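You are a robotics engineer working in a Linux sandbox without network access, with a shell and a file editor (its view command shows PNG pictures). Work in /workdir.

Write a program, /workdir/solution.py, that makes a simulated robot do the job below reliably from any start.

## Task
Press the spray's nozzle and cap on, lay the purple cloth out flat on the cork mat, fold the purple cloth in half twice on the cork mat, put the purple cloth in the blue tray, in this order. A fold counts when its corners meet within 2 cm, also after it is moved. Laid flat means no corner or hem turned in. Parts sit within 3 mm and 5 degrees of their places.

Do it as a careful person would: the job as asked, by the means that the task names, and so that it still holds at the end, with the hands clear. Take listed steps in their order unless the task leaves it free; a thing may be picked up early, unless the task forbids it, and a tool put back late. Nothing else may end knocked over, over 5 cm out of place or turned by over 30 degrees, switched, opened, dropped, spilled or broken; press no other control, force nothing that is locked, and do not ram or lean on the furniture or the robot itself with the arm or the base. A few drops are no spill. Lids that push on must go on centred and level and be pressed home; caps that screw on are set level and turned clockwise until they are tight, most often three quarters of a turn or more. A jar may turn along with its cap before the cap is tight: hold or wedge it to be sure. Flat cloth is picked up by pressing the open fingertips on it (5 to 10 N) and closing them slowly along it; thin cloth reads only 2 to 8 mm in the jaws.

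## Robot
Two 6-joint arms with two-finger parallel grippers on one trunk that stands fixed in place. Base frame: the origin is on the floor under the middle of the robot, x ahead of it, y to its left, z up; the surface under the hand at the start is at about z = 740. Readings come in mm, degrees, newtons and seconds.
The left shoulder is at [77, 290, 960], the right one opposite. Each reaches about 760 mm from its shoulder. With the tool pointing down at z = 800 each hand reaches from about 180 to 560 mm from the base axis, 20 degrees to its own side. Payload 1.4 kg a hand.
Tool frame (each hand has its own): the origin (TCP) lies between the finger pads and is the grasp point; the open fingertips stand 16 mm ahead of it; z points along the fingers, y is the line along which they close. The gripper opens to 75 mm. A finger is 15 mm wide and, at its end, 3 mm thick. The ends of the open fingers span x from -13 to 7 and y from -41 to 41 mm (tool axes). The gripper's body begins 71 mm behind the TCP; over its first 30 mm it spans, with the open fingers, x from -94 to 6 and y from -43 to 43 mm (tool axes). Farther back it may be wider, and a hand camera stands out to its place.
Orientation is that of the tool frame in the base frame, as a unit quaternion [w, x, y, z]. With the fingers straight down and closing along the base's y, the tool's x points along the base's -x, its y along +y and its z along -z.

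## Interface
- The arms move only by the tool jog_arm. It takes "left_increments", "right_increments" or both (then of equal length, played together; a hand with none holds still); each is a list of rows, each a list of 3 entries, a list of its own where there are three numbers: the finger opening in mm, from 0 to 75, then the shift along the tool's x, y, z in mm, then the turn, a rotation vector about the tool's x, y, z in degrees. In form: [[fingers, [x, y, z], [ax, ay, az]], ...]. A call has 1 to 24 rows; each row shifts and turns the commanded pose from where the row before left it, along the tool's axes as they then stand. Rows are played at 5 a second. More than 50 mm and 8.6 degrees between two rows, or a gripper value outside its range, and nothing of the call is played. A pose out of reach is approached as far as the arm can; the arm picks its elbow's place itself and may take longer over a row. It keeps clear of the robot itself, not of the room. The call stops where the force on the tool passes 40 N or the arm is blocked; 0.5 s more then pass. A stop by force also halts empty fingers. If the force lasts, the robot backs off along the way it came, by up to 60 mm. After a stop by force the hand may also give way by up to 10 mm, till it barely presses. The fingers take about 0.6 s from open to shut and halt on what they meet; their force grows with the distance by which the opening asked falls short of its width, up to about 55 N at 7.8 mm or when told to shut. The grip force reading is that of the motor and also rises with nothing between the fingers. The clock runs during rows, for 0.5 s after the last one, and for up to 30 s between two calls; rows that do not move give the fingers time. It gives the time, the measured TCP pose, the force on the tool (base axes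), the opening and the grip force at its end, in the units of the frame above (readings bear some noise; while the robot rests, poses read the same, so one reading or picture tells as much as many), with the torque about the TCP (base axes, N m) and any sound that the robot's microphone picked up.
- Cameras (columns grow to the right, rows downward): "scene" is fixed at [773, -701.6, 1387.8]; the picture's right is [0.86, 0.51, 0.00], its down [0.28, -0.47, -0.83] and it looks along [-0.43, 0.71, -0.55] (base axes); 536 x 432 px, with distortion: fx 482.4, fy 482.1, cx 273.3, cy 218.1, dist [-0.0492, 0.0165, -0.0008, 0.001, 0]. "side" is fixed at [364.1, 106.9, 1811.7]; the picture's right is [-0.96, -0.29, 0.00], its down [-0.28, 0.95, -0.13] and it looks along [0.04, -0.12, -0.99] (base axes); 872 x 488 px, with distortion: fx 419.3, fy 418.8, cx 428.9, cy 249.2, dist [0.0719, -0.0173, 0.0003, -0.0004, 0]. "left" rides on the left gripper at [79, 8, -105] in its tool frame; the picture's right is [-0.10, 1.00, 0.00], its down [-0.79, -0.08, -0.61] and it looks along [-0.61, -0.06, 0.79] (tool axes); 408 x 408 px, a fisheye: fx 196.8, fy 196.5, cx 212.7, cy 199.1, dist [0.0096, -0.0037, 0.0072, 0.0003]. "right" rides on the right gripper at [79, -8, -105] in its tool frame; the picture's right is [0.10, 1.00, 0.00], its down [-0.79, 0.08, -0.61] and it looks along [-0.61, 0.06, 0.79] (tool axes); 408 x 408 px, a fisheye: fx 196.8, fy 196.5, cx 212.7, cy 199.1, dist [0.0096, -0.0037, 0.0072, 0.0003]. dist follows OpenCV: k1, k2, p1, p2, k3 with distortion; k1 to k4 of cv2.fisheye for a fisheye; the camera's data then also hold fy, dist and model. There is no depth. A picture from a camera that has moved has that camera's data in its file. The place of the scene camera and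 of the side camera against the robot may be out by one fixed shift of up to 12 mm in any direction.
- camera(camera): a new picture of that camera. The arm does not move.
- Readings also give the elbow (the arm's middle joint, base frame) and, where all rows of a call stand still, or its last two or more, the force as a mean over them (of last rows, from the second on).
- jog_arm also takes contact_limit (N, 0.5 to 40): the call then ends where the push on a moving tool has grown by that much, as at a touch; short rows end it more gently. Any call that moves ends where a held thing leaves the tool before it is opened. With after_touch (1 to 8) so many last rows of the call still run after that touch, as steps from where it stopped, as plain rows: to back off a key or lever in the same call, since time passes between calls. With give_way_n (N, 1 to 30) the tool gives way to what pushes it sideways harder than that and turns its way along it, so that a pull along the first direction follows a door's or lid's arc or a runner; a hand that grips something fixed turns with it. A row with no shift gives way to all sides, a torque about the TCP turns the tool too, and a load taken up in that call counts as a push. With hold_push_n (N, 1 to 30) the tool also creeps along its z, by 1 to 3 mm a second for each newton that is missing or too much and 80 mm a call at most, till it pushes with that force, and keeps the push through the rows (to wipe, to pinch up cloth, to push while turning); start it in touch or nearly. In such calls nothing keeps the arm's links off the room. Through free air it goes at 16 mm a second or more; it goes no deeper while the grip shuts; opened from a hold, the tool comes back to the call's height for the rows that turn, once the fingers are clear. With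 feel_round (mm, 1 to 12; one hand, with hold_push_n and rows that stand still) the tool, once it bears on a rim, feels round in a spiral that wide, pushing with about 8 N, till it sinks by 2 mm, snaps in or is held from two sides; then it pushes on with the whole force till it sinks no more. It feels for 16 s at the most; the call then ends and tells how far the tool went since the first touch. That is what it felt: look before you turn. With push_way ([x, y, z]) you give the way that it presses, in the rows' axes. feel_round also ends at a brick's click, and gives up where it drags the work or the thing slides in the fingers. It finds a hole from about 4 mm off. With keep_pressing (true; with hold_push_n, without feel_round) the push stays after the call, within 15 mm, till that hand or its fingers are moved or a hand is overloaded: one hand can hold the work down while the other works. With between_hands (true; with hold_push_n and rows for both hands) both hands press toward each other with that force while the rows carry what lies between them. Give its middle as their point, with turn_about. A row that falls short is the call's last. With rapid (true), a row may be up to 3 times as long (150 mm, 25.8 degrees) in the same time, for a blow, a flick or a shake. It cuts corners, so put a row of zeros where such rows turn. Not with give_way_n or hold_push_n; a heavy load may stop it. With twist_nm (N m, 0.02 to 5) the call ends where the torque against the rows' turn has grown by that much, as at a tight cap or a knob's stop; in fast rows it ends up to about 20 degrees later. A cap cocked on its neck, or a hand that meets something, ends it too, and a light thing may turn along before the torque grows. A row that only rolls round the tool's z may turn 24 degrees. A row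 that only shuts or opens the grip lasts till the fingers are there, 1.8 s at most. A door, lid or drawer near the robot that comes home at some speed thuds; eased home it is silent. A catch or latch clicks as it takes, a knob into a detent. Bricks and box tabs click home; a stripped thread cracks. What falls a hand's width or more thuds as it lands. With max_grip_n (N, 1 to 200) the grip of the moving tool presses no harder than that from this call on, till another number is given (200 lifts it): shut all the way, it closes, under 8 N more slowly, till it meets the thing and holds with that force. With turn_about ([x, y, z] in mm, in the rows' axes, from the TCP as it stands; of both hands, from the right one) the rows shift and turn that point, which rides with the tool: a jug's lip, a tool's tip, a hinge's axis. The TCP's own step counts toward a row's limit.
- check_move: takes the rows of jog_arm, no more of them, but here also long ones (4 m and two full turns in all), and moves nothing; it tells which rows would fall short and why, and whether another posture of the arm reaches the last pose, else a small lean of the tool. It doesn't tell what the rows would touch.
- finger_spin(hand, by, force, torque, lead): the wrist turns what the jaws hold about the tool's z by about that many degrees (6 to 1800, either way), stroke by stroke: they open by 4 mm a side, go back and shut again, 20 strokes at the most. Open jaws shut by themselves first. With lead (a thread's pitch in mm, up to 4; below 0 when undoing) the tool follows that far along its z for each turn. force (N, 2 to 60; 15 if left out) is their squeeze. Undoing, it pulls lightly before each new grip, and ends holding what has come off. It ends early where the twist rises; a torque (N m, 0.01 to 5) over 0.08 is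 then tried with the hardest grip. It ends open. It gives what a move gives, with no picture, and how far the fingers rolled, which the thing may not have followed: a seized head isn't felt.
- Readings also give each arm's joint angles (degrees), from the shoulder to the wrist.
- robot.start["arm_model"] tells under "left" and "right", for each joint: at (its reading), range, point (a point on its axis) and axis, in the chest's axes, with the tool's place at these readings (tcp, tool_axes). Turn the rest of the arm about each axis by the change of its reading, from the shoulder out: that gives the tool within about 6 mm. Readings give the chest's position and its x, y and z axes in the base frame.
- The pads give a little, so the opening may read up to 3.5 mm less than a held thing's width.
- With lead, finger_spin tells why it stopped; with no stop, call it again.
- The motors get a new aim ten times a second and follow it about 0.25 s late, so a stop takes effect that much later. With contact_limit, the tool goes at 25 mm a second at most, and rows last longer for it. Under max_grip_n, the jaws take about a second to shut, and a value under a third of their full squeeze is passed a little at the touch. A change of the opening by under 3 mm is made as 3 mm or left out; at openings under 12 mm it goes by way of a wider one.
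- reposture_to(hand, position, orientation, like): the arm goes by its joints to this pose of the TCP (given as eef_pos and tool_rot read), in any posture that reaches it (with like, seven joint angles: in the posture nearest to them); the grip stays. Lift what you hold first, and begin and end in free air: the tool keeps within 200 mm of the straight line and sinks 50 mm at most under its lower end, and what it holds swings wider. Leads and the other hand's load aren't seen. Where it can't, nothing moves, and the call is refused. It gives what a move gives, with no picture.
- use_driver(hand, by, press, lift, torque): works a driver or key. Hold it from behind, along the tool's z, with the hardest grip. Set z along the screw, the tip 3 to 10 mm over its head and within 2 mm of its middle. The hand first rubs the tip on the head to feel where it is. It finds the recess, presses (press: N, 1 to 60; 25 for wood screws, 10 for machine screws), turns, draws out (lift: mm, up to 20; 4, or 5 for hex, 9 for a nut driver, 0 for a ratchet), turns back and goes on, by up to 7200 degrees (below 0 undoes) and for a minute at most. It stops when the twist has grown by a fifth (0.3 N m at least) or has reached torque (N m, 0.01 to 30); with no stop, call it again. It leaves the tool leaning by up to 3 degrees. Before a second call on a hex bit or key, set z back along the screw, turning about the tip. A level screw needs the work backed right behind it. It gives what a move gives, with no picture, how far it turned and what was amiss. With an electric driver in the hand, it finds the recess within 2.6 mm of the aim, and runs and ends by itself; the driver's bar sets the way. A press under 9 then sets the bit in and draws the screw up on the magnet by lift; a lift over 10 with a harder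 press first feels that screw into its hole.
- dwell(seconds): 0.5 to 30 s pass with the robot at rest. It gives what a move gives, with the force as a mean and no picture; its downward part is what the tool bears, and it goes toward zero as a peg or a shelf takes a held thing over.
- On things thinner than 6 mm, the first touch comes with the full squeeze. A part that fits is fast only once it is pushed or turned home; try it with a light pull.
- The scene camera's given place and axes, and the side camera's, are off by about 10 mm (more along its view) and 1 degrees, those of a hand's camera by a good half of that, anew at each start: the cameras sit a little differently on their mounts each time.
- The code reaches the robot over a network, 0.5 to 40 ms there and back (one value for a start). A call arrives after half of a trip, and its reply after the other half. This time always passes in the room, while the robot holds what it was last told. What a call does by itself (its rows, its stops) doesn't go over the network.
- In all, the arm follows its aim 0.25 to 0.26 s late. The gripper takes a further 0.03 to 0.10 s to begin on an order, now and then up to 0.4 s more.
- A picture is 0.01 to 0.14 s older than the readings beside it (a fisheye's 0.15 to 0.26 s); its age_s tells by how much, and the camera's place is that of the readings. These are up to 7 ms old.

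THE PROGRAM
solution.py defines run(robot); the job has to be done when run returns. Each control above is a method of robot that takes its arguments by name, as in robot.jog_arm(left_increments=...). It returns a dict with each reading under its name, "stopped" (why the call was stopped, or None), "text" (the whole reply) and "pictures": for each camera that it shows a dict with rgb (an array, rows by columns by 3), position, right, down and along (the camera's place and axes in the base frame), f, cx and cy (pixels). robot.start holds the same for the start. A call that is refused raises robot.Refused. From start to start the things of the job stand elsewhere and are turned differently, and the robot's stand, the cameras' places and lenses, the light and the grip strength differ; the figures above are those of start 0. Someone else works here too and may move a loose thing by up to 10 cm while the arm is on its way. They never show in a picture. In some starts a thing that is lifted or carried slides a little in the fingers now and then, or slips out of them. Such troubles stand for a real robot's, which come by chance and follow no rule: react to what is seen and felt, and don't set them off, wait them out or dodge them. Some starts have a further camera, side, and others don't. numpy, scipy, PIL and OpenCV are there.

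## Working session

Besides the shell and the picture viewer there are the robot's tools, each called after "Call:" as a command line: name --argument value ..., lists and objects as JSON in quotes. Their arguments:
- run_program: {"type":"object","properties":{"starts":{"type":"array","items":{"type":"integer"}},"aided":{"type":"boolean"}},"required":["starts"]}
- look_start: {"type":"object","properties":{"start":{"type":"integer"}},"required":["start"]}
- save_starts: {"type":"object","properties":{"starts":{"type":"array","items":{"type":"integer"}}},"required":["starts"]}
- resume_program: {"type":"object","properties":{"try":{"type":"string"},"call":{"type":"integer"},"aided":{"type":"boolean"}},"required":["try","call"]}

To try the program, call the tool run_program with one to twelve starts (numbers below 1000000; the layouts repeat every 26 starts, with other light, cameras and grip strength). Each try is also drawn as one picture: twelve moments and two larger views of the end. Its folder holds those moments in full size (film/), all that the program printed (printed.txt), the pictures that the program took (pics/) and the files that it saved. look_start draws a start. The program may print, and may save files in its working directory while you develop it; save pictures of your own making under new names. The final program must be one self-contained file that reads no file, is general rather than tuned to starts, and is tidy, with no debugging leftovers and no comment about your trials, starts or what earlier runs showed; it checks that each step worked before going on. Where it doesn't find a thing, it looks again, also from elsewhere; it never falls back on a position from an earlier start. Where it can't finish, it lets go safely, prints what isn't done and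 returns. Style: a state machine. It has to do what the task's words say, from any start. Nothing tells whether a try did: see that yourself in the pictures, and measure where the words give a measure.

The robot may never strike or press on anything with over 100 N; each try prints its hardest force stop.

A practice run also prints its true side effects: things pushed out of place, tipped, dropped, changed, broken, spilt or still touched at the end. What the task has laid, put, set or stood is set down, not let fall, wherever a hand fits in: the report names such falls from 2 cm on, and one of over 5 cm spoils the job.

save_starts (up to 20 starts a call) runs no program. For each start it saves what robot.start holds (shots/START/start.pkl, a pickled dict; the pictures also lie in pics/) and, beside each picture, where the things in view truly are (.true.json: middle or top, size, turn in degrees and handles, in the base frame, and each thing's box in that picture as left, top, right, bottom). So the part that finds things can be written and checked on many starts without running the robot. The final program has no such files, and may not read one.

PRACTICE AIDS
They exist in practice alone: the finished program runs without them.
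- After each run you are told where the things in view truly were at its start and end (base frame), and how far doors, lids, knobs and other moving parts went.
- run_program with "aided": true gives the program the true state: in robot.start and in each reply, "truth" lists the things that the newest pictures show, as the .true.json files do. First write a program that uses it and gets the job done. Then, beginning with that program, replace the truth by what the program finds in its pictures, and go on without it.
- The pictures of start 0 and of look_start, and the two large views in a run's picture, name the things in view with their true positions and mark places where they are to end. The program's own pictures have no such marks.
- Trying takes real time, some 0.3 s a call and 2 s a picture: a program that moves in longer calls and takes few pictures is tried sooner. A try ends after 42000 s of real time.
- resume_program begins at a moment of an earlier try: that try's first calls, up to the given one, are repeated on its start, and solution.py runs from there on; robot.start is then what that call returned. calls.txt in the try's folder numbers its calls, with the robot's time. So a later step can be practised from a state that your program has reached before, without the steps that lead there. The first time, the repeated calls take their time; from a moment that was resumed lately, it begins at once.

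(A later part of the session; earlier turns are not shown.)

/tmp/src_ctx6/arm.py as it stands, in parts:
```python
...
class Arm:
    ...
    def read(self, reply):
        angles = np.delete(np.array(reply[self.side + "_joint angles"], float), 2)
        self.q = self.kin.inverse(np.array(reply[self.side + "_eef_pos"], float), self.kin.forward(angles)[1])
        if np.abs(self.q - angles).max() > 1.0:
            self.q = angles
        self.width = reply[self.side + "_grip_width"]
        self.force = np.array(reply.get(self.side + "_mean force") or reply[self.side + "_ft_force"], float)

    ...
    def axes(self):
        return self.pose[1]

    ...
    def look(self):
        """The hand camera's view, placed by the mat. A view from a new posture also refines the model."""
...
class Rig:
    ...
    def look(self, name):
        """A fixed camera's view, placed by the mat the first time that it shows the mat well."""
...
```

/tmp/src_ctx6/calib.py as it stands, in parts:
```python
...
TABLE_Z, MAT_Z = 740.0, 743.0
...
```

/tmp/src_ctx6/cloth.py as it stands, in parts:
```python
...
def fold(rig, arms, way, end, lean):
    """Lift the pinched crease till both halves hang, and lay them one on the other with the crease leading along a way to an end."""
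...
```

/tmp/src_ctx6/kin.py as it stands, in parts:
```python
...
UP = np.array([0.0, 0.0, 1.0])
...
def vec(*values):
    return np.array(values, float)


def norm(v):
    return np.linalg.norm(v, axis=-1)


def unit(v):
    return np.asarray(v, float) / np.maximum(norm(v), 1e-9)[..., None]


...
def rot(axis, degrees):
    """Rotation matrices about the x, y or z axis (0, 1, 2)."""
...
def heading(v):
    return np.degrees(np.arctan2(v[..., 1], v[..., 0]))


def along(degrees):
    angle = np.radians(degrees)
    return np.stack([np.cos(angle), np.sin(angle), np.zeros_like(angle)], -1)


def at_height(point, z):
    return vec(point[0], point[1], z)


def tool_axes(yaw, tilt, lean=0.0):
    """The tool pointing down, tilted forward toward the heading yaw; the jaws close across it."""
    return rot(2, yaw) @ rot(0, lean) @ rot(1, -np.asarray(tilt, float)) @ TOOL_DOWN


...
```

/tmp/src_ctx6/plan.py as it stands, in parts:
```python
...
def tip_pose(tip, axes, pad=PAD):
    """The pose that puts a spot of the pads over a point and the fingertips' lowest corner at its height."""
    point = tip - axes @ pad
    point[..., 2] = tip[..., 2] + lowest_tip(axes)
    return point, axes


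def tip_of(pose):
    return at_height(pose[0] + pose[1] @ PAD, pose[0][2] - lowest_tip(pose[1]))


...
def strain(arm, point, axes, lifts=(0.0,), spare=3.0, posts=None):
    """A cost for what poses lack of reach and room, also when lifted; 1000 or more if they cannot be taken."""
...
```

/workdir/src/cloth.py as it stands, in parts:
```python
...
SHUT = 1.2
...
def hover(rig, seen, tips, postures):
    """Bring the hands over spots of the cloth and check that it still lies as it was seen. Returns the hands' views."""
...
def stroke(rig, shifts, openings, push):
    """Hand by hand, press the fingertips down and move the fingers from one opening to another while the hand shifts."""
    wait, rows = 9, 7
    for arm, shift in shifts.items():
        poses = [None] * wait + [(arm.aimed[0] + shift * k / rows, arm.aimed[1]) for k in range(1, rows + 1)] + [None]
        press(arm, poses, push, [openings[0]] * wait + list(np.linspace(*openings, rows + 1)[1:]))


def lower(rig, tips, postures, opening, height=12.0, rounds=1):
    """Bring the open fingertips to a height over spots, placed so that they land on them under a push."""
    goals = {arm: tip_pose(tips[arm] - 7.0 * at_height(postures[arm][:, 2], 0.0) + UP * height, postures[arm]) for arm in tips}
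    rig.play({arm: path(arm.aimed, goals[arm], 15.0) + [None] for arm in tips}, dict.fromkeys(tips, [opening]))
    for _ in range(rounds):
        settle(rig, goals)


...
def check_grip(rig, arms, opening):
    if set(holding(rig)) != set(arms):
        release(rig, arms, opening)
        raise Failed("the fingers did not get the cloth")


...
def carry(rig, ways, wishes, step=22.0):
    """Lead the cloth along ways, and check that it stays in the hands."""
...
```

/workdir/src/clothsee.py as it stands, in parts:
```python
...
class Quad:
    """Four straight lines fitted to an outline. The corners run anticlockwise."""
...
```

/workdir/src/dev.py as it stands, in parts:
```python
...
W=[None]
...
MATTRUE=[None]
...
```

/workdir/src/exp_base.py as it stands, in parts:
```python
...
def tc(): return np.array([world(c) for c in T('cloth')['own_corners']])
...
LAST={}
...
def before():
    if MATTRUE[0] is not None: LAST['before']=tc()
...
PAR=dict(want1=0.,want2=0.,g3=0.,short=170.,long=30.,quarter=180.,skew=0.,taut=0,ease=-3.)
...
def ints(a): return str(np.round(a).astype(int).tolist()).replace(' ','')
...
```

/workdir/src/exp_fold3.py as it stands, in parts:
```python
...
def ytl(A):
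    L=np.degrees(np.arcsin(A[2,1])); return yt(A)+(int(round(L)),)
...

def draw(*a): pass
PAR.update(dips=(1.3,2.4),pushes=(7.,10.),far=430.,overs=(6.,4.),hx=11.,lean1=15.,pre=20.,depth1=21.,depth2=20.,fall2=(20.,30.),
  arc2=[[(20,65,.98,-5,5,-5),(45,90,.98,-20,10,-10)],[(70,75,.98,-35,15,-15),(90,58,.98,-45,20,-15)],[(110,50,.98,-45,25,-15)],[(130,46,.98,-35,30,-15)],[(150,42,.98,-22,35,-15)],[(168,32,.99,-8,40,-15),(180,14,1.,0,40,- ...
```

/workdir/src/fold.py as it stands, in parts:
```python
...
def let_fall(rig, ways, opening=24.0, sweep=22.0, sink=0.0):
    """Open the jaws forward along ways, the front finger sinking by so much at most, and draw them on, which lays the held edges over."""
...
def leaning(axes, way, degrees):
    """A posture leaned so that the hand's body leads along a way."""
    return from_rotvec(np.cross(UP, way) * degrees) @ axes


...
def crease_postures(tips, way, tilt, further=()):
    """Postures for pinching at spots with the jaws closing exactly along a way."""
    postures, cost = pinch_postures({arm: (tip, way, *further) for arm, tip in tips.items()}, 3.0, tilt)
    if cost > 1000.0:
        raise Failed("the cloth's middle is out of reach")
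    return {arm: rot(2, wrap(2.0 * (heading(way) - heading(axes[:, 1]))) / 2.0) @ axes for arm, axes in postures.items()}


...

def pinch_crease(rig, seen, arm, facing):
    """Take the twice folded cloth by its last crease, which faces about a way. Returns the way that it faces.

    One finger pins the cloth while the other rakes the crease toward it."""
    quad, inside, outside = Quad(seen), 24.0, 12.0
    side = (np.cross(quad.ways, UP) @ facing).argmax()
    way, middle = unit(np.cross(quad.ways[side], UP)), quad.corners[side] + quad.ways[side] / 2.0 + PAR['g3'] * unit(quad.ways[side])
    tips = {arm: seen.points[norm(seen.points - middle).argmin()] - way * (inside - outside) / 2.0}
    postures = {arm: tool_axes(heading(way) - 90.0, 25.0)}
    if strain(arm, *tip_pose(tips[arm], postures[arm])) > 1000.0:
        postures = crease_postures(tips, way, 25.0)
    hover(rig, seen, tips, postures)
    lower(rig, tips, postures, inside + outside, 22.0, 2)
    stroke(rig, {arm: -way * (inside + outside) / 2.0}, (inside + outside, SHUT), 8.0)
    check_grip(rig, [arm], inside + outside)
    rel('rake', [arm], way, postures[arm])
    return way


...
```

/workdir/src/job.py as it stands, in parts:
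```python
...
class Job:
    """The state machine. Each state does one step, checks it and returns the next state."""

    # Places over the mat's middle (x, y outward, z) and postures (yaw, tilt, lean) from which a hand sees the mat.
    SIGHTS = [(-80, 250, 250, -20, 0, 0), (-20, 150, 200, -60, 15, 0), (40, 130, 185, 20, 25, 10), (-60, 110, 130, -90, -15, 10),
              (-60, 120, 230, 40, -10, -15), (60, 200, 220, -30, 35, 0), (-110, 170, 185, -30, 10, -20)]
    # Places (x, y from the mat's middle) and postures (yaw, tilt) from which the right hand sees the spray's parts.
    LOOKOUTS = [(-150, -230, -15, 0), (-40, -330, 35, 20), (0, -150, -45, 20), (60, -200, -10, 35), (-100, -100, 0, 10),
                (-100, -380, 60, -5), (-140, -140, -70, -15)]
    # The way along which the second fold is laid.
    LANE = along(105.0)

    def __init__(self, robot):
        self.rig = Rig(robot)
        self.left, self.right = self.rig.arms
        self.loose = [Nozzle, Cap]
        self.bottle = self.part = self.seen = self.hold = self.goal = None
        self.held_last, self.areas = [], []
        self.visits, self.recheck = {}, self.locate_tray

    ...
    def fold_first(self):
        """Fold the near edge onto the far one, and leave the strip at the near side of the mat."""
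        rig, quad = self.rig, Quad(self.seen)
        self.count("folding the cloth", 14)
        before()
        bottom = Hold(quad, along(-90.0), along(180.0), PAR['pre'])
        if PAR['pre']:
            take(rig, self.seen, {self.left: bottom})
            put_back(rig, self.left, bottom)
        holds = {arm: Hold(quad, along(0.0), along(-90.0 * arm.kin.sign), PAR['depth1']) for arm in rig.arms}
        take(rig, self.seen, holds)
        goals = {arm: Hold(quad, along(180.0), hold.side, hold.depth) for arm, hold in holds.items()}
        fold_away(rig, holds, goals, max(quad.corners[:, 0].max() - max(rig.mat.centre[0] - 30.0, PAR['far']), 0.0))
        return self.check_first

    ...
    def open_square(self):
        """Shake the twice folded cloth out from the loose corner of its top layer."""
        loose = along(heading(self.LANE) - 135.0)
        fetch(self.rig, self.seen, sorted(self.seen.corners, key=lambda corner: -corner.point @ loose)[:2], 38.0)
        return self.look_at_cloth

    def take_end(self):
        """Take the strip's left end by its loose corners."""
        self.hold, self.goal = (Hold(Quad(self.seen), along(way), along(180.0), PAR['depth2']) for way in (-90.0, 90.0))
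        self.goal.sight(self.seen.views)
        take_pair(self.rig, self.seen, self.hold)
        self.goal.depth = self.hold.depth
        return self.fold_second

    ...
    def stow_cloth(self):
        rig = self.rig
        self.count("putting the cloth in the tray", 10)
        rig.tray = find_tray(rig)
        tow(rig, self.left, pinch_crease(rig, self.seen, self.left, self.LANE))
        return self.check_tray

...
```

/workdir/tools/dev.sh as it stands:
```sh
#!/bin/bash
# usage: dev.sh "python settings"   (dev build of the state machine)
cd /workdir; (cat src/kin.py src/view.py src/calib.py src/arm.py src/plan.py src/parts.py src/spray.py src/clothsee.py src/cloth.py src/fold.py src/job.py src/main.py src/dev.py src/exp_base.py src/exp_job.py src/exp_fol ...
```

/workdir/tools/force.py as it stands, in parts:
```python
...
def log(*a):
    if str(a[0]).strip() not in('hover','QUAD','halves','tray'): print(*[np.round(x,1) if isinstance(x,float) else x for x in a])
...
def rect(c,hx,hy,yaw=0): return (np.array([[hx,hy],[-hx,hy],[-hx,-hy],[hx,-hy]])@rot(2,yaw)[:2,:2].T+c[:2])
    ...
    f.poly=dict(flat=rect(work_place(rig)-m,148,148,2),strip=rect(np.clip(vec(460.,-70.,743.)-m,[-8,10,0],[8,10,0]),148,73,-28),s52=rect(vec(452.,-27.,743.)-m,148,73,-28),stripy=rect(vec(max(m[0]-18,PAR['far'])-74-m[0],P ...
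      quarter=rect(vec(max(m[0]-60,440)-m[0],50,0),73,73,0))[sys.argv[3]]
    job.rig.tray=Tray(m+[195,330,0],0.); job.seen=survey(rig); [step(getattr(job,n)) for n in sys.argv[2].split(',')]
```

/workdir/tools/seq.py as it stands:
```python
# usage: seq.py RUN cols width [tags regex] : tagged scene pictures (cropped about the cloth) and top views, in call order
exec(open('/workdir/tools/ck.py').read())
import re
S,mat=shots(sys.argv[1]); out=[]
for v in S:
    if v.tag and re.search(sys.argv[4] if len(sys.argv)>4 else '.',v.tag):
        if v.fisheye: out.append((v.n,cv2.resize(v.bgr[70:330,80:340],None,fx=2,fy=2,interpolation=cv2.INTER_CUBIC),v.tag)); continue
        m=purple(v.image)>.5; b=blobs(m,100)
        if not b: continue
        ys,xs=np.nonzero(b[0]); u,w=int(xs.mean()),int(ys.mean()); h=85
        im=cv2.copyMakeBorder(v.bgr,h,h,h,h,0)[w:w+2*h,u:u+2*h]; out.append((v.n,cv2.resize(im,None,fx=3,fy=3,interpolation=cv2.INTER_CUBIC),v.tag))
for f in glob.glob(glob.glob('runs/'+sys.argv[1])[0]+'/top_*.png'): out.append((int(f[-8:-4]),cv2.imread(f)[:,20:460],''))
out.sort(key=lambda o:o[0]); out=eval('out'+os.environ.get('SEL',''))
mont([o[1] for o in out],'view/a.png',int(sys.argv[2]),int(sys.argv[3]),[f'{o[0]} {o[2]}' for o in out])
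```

View /workdir/view/a.png

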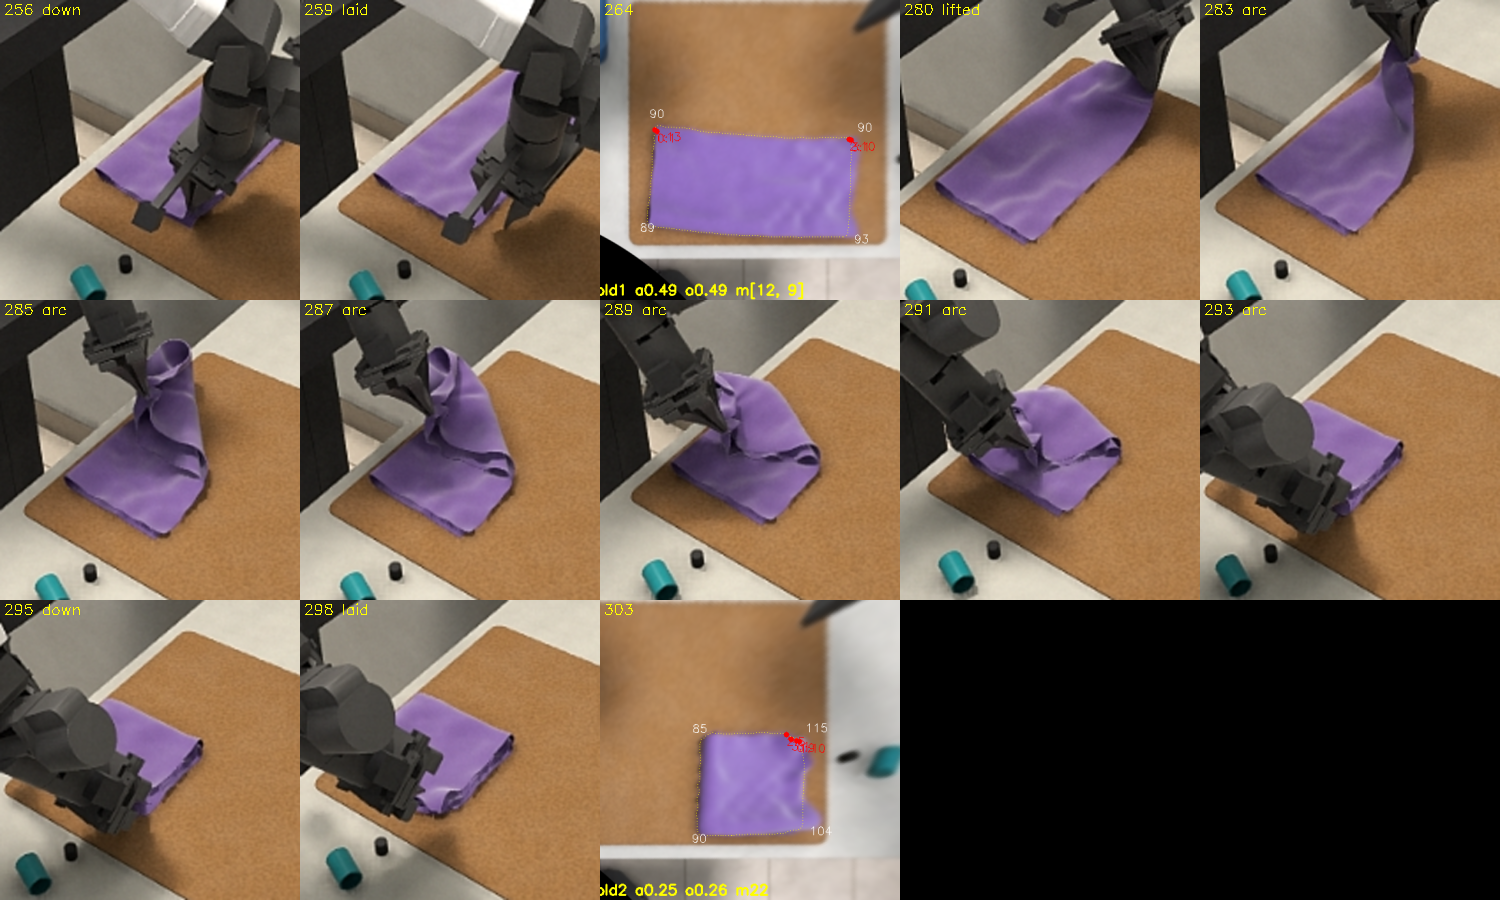

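```bash
cd /workdir
python3 - <<'E'
p='src/job.py'; s=open(p).read()
s=s.replace("""    # The way along which the second fold is laid.
    LANE = along(105.0)
""","")
s=s.replace("self.left, self.LANE))","self.left, along(90.0)))").replace("loose = along(heading(self.LANE) - 135.0)","loose = along(-45.0)")
open(p,'w').write(s)
p='src/fold.py'; s=open(p).read()
s=s.replace("quad, inside, outside = Quad(seen), 24.0, 12.0","quad, inside, outside = Quad(seen), PAR['in3'], 12.0")
open(p,'w').write(s)
p='src/exp_fold3.py'; s=open(p).read()
s=s.replace("overs=(6.,4.),","overs=(6.,-4.),in3=34.,")
open(p,'w').write(s)
p='tools/force.py'; s=open(p).read()
s=s.replace("quarter=rect(vec(max(m[0]-60,440)-m[0],50,0),73,73,0)","quarter=rect(vec(max(m[0]-18,PAR['far'])-74-m[0],-95,0),73,73,0)")
open(p,'w').write(s)
E
echo "SPY=1;NOSPRAY=1;NOREC=1;TMAX=620;STOP=('open_strip','open_square','finish','look_at_cloth');CHECK=('stow_cloth',);PAR.update(short=190,quarter=220);Job.on_mat=lambda s,p:True" > /tmp/fl
tools/dev.sh "$(cat /tmp/fl)"; tools/py tools/force.py 3,18,10,2,1 stow_cloth quarter 2>&1 | cut -c1-200
```

```text
===== 3 [488. -20. 743.]
    rake 0    tow 0    tow 0    tow 9>> stow_cloth -> check_tray cpu 2.4
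===== 18 [438.  30. 743.]
    rake 0    tow 0    tow 0    tow 9>> stow_cloth -> check_tray cpu 2.3
===== 10 [538. -20. 743.]
    rake 0    tow 0    tow 0    tow 9>> stow_cloth -> check_tray cpu 2.3
===== 2 [388. -20. 743.]
    rake 0    tow 0    tow 0    tow 10>> stow_cloth -> check_tray cpu 2.4
===== 1 [538. -70. 743.]
   FAKE out of reach left [ 438.7 -103.   875. ] -2.5
    rake 0    tow 0    tow 0    tow 9>> stow_cloth -> check_tray cpu 2.6
```

```bash
cd /workdir; ls runs | tail -3; tail -1 solution.py
```

```text
088_start3
089_start3
090_start3
SPY=1;NOSPRAY=1;NOREC=1;TMAX=620;STOP=('open_strip','open_square','finish','look_at_cloth');CHECK=('stow_cloth',);PAR.update(short=190,quarter=220);Job.on_mat=lambda s,p:True
```

Call:
resume_program --try "090_start3" --call 281 --aided true

```text
start 3: the program ran to its end; ended at 467 s after 51 calls; force stops 0; side effects: none; picture: runs/091_start3/film.png
truly, at the start (base frame, mm): screen spray bottle middle [352.0, -407.0, 797.0], turned -98.0 degrees; black spray nozzle middle [435.0, -234.0, 748.0], turned -66.0 degrees; teal spray cap middle [425.0, -281.0, 753.0], turned -25.0 degrees; purple cloth middle [435.0, 336.0, 760.0], its own corners [[512.0, 374.0, 743.0], [502.0, 288.0, 742.0], [373.0, 289.0, 741.0], [401.0, 379.0, 793.0]], 24% lying open; cork mat top [488.0, -20.0, 743.0], turned -90.0 degrees; blue tray top [683.0, 310.0, 744.0], turned -90.0 degrees; new display middle [441.0, -406.0, 755.0], turned -90.0 degrees; cracked display middle [508.0, -557.0, 775.0], turned -90.0 degrees; blue keypad cover middle [508.0, -583.0, 777.0], turned -90.0 degrees; small parts board middle [513.0, -406.0, 746.0], turned -90.0 degrees
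truly, at the end (base frame, mm): screen spray bottle middle [352.0, -407.0, 797.0], turned -98.0 degrees; black spray nozzle middle [435.0, -234.0, 748.0], turned -66.0 degrees; teal spray cap middle [425.0, -281.0, 753.0], turned -25.0 degrees; purple cloth middle [680.0, 330.0, 751.0], its own corners [[756.0, 278.0, 756.0], [736.0, 258.0, 758.0], [748.0, 269.0, 750.0], [744.0, 260.0, 745.0]], 25% lying open; cork mat top [488.0, -20.0, 743.0], turned -90.0 degrees; blue tray top [683.0, 310.0, 744.0], turned -90.0 degrees; blue tray middle [683.0, 310.0, 755.0], turned -90.0 degrees; new display middle [441.0, -406.0, 755.0], turned -90.0 degrees; small parts board middle [513.0, -406.0, 746.0], turned -90.0 degrees; cracked display middle [508.0, -557.0, 775.0], turned -90.0 degrees; blue keypad cover middle [508.0, -583.0, 777.0], turned -90.0 degrees
```

```bash
cd /workdir; cut -c1-200 runs/091_start3/dev.txt | head -50; tools/py tools/seq.py 091_start3 5 300 'down|laid|rake|tow|survey_tray' >/dev/null
```

```text
[281] STATE fold_second 411.6
[283]     arc w2.5 1 0:[-2,-2,-3] 1:[-3,-3,-4] | 2:[9,-4,6] 3:[0,2,1]
[285]     arc w2.5 1 0:[-1,-4,-4] 1:[-1,-5,-5] | 2:[10,-4,6] 3:[1,2,1]
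[287]     arc w2.5 1 0:[-3,-2,-4] 1:[-3,-3,-5] | 2:[10,-4,6] 3:[1,3,1]
[289]     arc w2.5 2 0:[-4,-3,-4] 1:[-4,-4,-4] | 2:[10,-4,6] 3:[1,3,1]
[291]     arc w2.5 2 0:[-3,-2,-3] 1:[-4,-3,-3] | 2:[10,-4,6] 3:[1,3,1]
[293]     arc w2.5 1 0:[-5,-1,-2] 1:[-6,-2,-2] 2:[16,-14,-11] 3:[25,-8,-18] | 0:[31,8,17] 1:[32,7,17] 2:[10,-5,8] 3:[1,2,1]
[295]     down r w2.5 (-18, 18, 40) 0:[30,13,13] 1:[31,12,12] 2:[10,-4,8] 3:[1,2,1]
[298]     laid r w19.6 (-18, 19, 40) 0:[2,0,17] 1:[0,5,15] 2:[8,-4,3] 3:[1,2,1]
[298] STATE check_second 427.0
[303]    QUAD fold2 area 0.25 sides [144.3 142.7 151.7 154.1] gaps [8.5 8.6 5.2 6.2] wob 6.6
[303]    TRUE fold2 0.25 top 770.0 sides [ 6. 17.  9. 16.] z [17. 15.  3.  1.]
[303]    MISS2 fold2 max 17 first ['[6,1,2]', '[-6,-6,-2]'] second ['[-2,0,-16]', '[10,7,-12]']
[304] CHECKPOINT stow_cloth t 432.0 call 304
[304] STATE stow_cloth 432.0
[309]    tray [195.6 330.8] [218.2 219.3] 0.35
[313]    hover left (-2, 25) 0.0
[318]     rake 1 along [-106,-107,-99,-106] out [72,65,77,70] z [16,14,3,1] w [3.1]
[320]     tow 2 along [-119,-118,-116,-118] out [9,-3,10,1] z [13,15,3,1] w [3.1]
[322]     tow 2 along [-113,-122,-117,-122] out [50,31,43,35] z [10,13,0,-2] w [3.1]
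[324]     tow 8 along [-92,-114,-103,-112] out [81,63,75,71] z [14,15,6,2] w [3.1]
[326] STATE check_tray 460.8
[332]    QUAD tray area 0.26 sides [151.8 144.8 148.4 166.6] gaps [16.  15.2 10.2 11. ] wob 12.1
[332]    TRUE tray 0.25 top 773.0 sides [28. 18. 11. 24.] z [13. 15.  7.  2.]
[332]    MISS2 tray max 28 first ['[20,20,-2]', '[-4,-9,-5]'] second ['[-12,-18,-11]', '[12,11,-8]']
[332] END 466.6 {'finding the mat': 1, 'finding the tray': 1, 'laying the cloth flat': 6, 'folding the cloth': 1, 'putting the cloth in the tray': 1}
```

View /workdir/view/a.png

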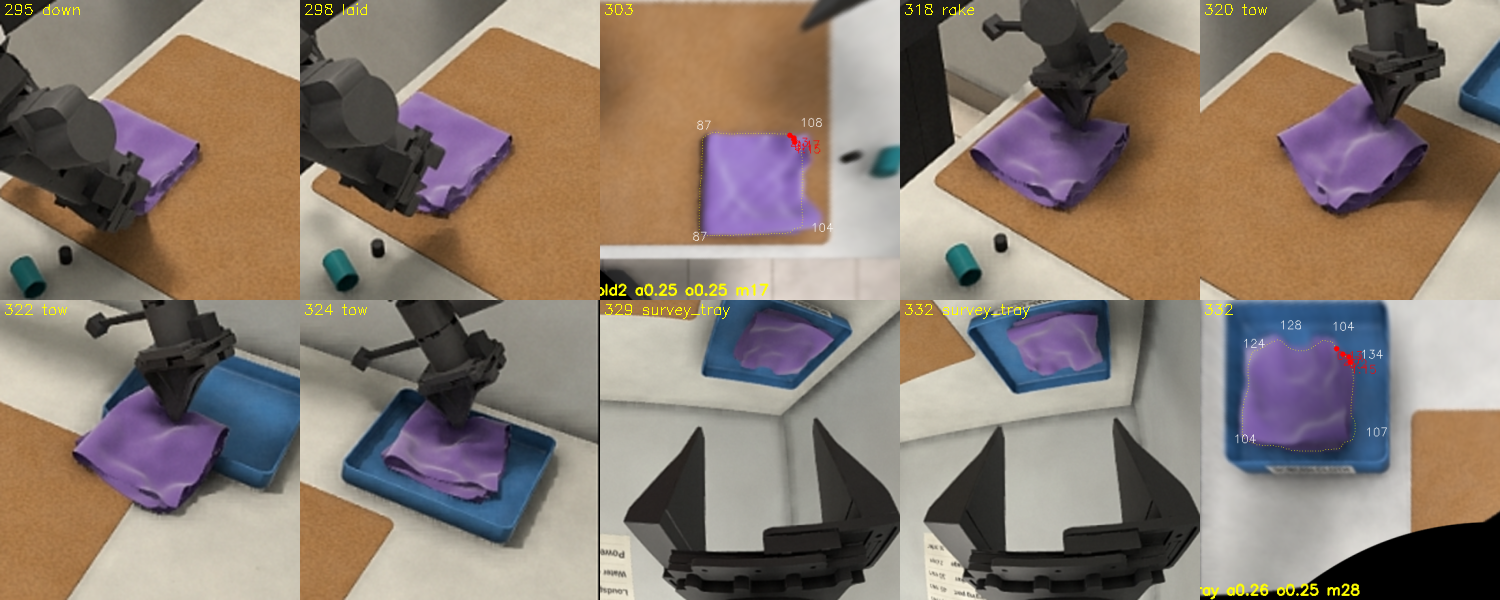

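```bash
cd /workdir
python3 - <<'E'
p='src/fold.py'; s=open(p).read()
a=s.index("def pinch_crease")
s=s[:a]+'''def pinch_crease(rig, seen, arm, offset):
    """Take the twice folded cloth by its last crease, at an offset from the middle toward the loose end. Returns the way that it faces.

    One finger pins the cloth while the other rakes the crease toward it."""
    quad, inside, outside = Quad(seen), PAR['in3'], 12.0
    side = np.cross(quad.ways, UP)[:, 1].argmax()
    way, spot = unit(np.cross(quad.ways[side], UP)), quad.corners[side] + quad.ways[side] / 2.0 - offset * unit(quad.ways[side])
    tips = {arm: seen.points[norm(seen.points - spot).argmin()] - way * (inside - outside) / 2.0}
    postures = {arm: tool_axes(heading(way) - 90.0, 25.0)}
    if strain(arm, *tip_pose(tips[arm], postures[arm])) > 1000.0:
        postures = crease_postures(tips, way, 25.0)
    hover(rig, seen, tips, postures)
    lower(rig, tips, postures, inside + outside, 22.0, 2)
    stroke(rig, {arm: -way * (inside + outside) / 2.0}, (inside + outside, SHUT), 8.0)
    check_grip(rig, [arm], inside + outside)
    stack('rake', arm)
    return way


def tow(rig, arm, way, offset):
    """Draw the folded cloth, low and crease first, over the tray's rim, and lay it down inside.

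    Held off its middle, it trails at a slant. The hand sets out and arrives along that slant, so that the cloth ends square in the tray."""
    slant = rot(2, -np.degrees(np.arctan2(offset, 62.0)))
    lane, end = slant @ rig.tray.axes[:, 1], rig.tray.centre + rig.tray.axes @ vec(offset - 16.0, 62.0, 0.0)
    start, rim = tip_of(arm.aimed), end - lane * 165.0
    t = np.linspace(0.0, 1.0, 9)[1:, None]
    curve = (1 - t) ** 3 * start + 3 * t * (1 - t) ** 2 * (start + slant @ way * 30.0) + 3 * t ** 2 * (1 - t) * (rim - lane * 60.0) + t ** 3 * rim
    points = [at_height(point, MAT_Z + height) for point, height in zip(curve, PAR['h3'])]
    points += [end - lane * short + UP * height for short, height in PAR['prof3']]
    yaws = heading(np.vstack([slant @ way, np.diff([start] + points, axis=0)]) @ slant) - 90.0
    yaws = ndimage.gaussian_filter1d(yaws, 1.5, mode="nearest")[1:]
    wishes = [leaning(tool_axes(0.7 * yaw, np.clip((norm((point - arm.kin.base)[:2]) - 470.0) / 4.2, 25.0, 52.0)), way, PAR['lean3'])
              for point, yaw in zip(points, yaws)]
    for part in (slice(0, 4), slice(4, 8), slice(8, 10), slice(10, 12)):
        carry(rig, {arm: points[part]}, {arm: wishes[part]}, 14.0)
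        stack('tow', arm)
    let_fall(rig, {arm: rig.tray.axes[:, 1]}, *PAR['fall3'])
    stack('free', arm)
'''
open(p,'w').write(s)
p='src/job.py'; s=open(p).read()
s=s.replace("tow(rig, self.left, pinch_crease(rig, self.seen, self.left, along(90.0)))","""offset = np.clip(750.0 - rig.tray.centre[0], 15.0, PAR['g3'])
        tow(rig, self.left, pinch_crease(rig, self.seen, self.left, offset), offset)""")
open(p,'w').write(s)
p='src/exp_fold3.py'; s=open(p).read()
s=s.replace("in3=34.,","in3=26.,g3=40.,lean3=0.,fall3=(20.,0.),h3=[22,26,32,42,52,58,58,58],prof3=((110.,58.),(58.,50.),(22.,30.),(0.,14.)),")
s+='''def stack(tag,arm):
    if MATTRUE[0] is None: return log('   ',tag,ytl(arm.axes))
    W[0].rig.look('scene').tag=tag; C=tc(); (a,b),(c,d)=LAST['prs']; C=C[[a,b,d,c]]
    log('   ',tag,f'w{arm.width}',ytl(arm.axes),'grip',ints(C[3]-tip_of(arm.pose)),'DAB-C',*[ints(p-C[3]) for p in C[:3]],'max',int(norm(C[:,None]-C).max()))
'''
open(p,'w').write(s)
E
tools/dev.sh "$(cat /tmp/fl)"; tools/py tools/force.py 3,18,10,2,1 stow_cloth quarter 2>&1 | cut -c1-200 | tr '\n' ' ' | sed 's/=====/\n/g; s/  */ /g'
```

```text
 3 [488. -20. 743.] rake (0, 25, 0) tow (0, 25, 0) tow (0, 25, 0) tow (0, 35, 0) tow (0, 43, 0) free (0, 43, 0) >> stow_cloth -> check_tray cpu 2.7 
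 18 [438. 30. 743.] rake (0, 25, 0) tow (1, 25, 0) tow (0, 25, 0) tow (0, 25, 0) tow (-6, 32, 10) free (-6, 32, 10) >> stow_cloth -> check_tray cpu 2.6 
 10 [538. -20. 743.] rake (0, 25, 0) tow (-17, 25, 0) tow (-7, 39, 0) tow (-1, 45, 0) tow (0, 49, 0) free (0, 49, 0) >> stow_cloth -> check_tray cpu 2.6 
 2 [388. -20. 743.] rake (0, 25, 0) tow (7, 25, 0) tow (3, 25, 0) tow (0, 25, 0) tow (-4, 25, 10) free (-4, 25, 10) >> stow_cloth -> check_tray cpu 2.3 
 1 [538. -70. 743.] FAKE out of reach left [452.2 -93. 872.5] -2.5 rake (0, 25, 0) tow (-16, 28, 0) tow (-7, 41, 0) tow (-1, 45, 0) tow (0, 49, 0) free (0, 49, 0) >> stow_cloth -> check_tray cpu 2.5 
```

Call:
resume_program --try "091_start3" --call 304 --aided true

```text
start 3: the program ran to its end; ended at 471 s after 36 calls; force stops 0; side effects: none; picture: runs/092_start3/film.png
truly, at the start (base frame, mm): screen spray bottle middle [352.0, -407.0, 797.0], turned -98.0 degrees; black spray nozzle middle [435.0, -234.0, 748.0], turned -66.0 degrees; teal spray cap middle [425.0, -281.0, 753.0], turned -25.0 degrees; purple cloth middle [435.0, 336.0, 760.0], its own corners [[512.0, 374.0, 743.0], [502.0, 288.0, 742.0], [373.0, 289.0, 741.0], [401.0, 379.0, 793.0]], 24% lying open; cork mat top [488.0, -20.0, 743.0], turned -90.0 degrees; blue tray top [683.0, 310.0, 744.0], turned -90.0 degrees; new display middle [441.0, -406.0, 755.0], turned -90.0 degrees; cracked display middle [508.0, -557.0, 775.0], turned -90.0 degrees; blue keypad cover middle [508.0, -583.0, 777.0], turned -90.0 degrees; small parts board middle [513.0, -406.0, 746.0], turned -90.0 degrees
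truly, at the end (base frame, mm): screen spray bottle middle [352.0, -407.0, 797.0], turned -98.0 degrees; black spray nozzle middle [435.0, -234.0, 748.0], turned -66.0 degrees; teal spray cap middle [425.0, -281.0, 753.0], turned -25.0 degrees; purple cloth middle [665.0, 320.0, 750.0], its own corners [[718.0, 237.0, 756.0], [711.0, 235.0, 755.0], [722.0, 249.0, 748.0], [708.0, 240.0, 745.0]], 26% lying open; cork mat top [488.0, -20.0, 743.0], turned -90.0 degrees; blue tray top [683.0, 310.0, 744.0], turned -90.0 degrees; blue tray middle [683.0, 310.0, 755.0], turned -90.0 degrees; new display middle [441.0, -406.0, 755.0], turned -90.0 degrees; small parts board middle [513.0, -406.0, 746.0], turned -90.0 degrees; cracked display middle [508.0, -557.0, 775.0], turned -90.0 degrees; blue keypad cover middle [508.0, -583.0, 777.0], turned -90.0 degrees
```

```bash
cd /workdir; cut -c1-200 runs/092_start3/dev.txt | head -30; tools/py tools/seq.py 092_start3 4 330 'rake|tow|free' >/dev/null
```

```text
[309] STATE stow_cloth 434.6
[314]    tray [195.  330.5] [219. 218.] 90.0
[318]    hover left (-2, 25) 0.0
[323]     rake w8.7 (-3, 26, 2) grip [27,-118,0] DAB-C [3,0,15] [-4,-2,13] [6,6,2] max 16
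[325]     tow w3.1 (0, 24, -1) grip [13,-121,-27] DAB-C [6,2,14] [0,1,12] [10,9,2] max 16
[327]     tow w3.1 (0, 25, -1) grip [21,-117,-47] DAB-C [7,0,15] [0,-1,12] [10,9,2] max 17
[329]     tow w3.1 (1, 36, -1) grip [30,-112,-35] DAB-C [12,4,20] [5,2,18] [11,12,4] max 23
[331]     tow w3.1 (-29, 40, 16) grip [-3,-127,-6] DAB-C [11,-4,11] [4,-5,10] [15,9,3] max 19
[334]     free w19.9 (-30, 39, 18) grip [0,-136,-40] DAB-C [10,-3,11] [3,-5,10] [14,9,3] max 19
[334] STATE check_tray 465.0
[340]    QUAD tray area 0.24 sides [137.  141.8 146.4 167.2] gaps [8.1 8.8 0.7 9.3] wob 6.4
[340]    TRUE tray 0.26 top 772.0 sides [ 7. 19. 17. 15.] z [13. 12.  5.  2.]
[340]    MISS2 tray max 19 first ['[7,2,1]', '[-14,-9,-3]'] second ['[-10,3,-11]', '[11,14,-7]']
[340] END 470.9 {'finding the mat': 1, 'finding the tray': 1, 'laying the cloth flat': 6, 'folding the cloth': 1, 'putting the cloth in the tray': 1}
```

View /workdir/view/a.png

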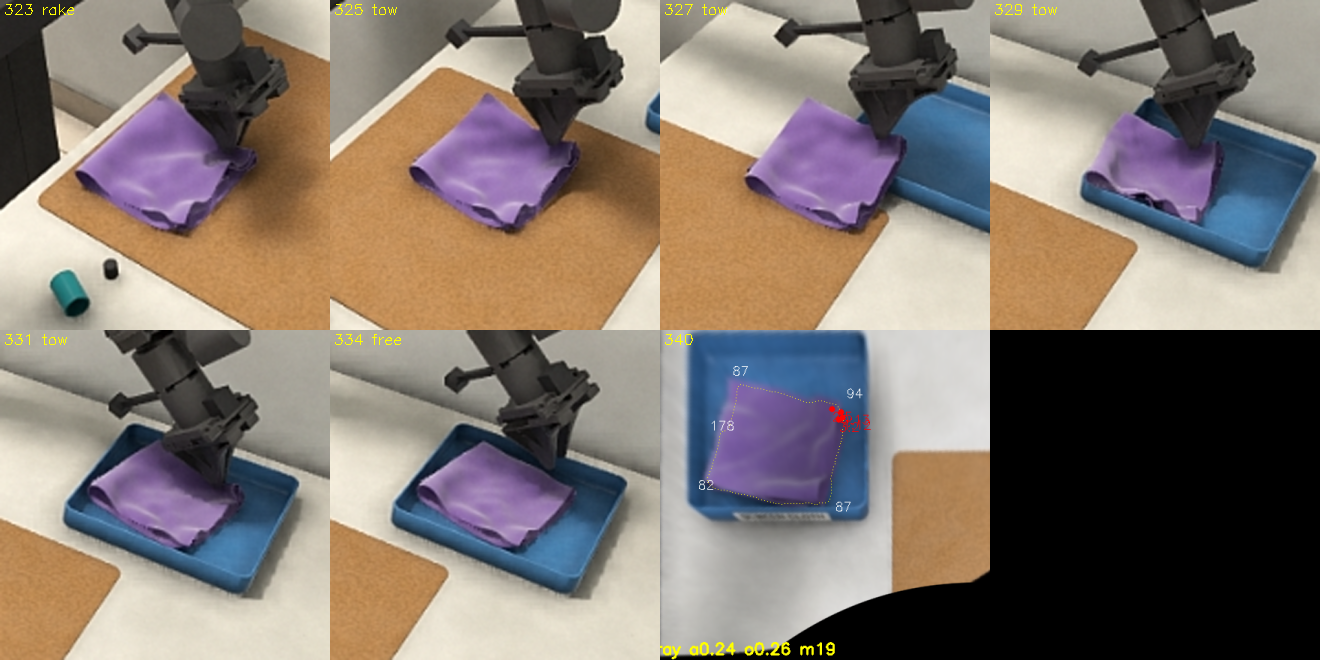

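```bash
cd /workdir
python3 - <<'E'
p='src/exp_fold3.py'; s=open(p).read()
s=s.replace("def draw(*a): pass","""def draw(what,*a):
    if not globals().get('DRAW'): return
    v={k:random.choice(o) for k,o in DRAW.get(what,{}).items()}
    if v: PAR.update(v); log('DRAW',what,v)""")
open(p,'w').write(s)
p='src/job.py'; s=open(p).read()
s=s.replace("        before()\n","        before(); draw('fold1')\n")
s=s.replace('''by its loose corners."""
''','''by its loose corners."""
        draw('fold2')
''')
open(p,'w').write(s)
E
echo "TMAX=1000;STOP=('open_strip','open_square');CHECK=('fold_first','take_end','stow_cloth');PAR.update(short=190,quarter=220);DRAW=dict(fold1=dict(pre=[0.,20.],depth1=[19.,23.]),fold2=dict(depth2=[20.,24.]))" > /tmp/fl
tools/dev.sh "$(cat /tmp/fl)"; cat tools/smoke.py | head -20; tools/py tools/force.py 0,4 fold_first flat 2>&1 | grep -E "===|FA|>>|Error|line"; tools/py tools/force.py 0,4 take_end,fold_second stripy 2>&1 | grep -E "===|FA|>>|Error|line"
```

```text
# runs the whole dev run() against the fake robot with a fake truth, to catch code errors
exec(open('/workdir/tools/fake.py').read())
import json,sys
n=int(sys.argv[1]) if len(sys.argv)>1 else 0
def rect(c,hx,hy,yaw=0): return (np.array([[hx,hy],[-hx,hy],[-hx,-hy],[hx,-hy]])@rot(2,yaw)[:2,:2].T+c[:2])
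f=Fake(n,rect(vec(0,0,0),148,148,2)); things=json.load(open(f'/workdir/shots/{n}/pics/000_scene.true.json'))['things']; f.start['truth']=things; m=f.mat
def wrapstate(name,poly):
    g=getattr(Job,name)
    def h(self):
        r=g(self); f.poly=poly; return r
    h.__name__=name; setattr(Job,name,h)
wrapstate('fold_first',rect(vec(max(m[0]-140,355)+62,m[1],0)-m,73,148,-2)); wrapstate('fold_second',rect(vec(min(m[0],470)-20,m[1]+150,0)-62*Job.LANE-m,73,73,20))
wrapstate('stow_cloth',rect(vec(190,330,0),73,73,20)); wrapstate('check_tray',rect(vec(0,0,0),100,148,2))
def cal(self):
    self.rig.mat=Mat(f.mat,0.)
    for a in self.rig.arms: a.model.x[:]=0; a.model.learn=lambda *k:None
    glide(self.rig,{a:home(a) for a in self.rig.arms}); return self.find_parts
cal.__name__='calibrate'; Job.calibrate=cal
import types as _t
_log=open('/tmp/dev.txt','w')
===== 0 [438. -20. 743.]
>> fold_first -> check_first cpu 2.4
===== 4 [538. -70. 743.]
   FAKE out of reach left [519.9  61.7 769.9] -2.6
>> fold_first -> check_first cpu 2.6
===== 0 [438. -20. 743.]
>> take_end -> fold_second cpu 0.5
>> fold_second -> check_second cpu 0.2
===== 4 [538. -70. 743.]
>> take_end -> fold_second cpu 0.5
>> fold_second -> check_second cpu 0.1
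```

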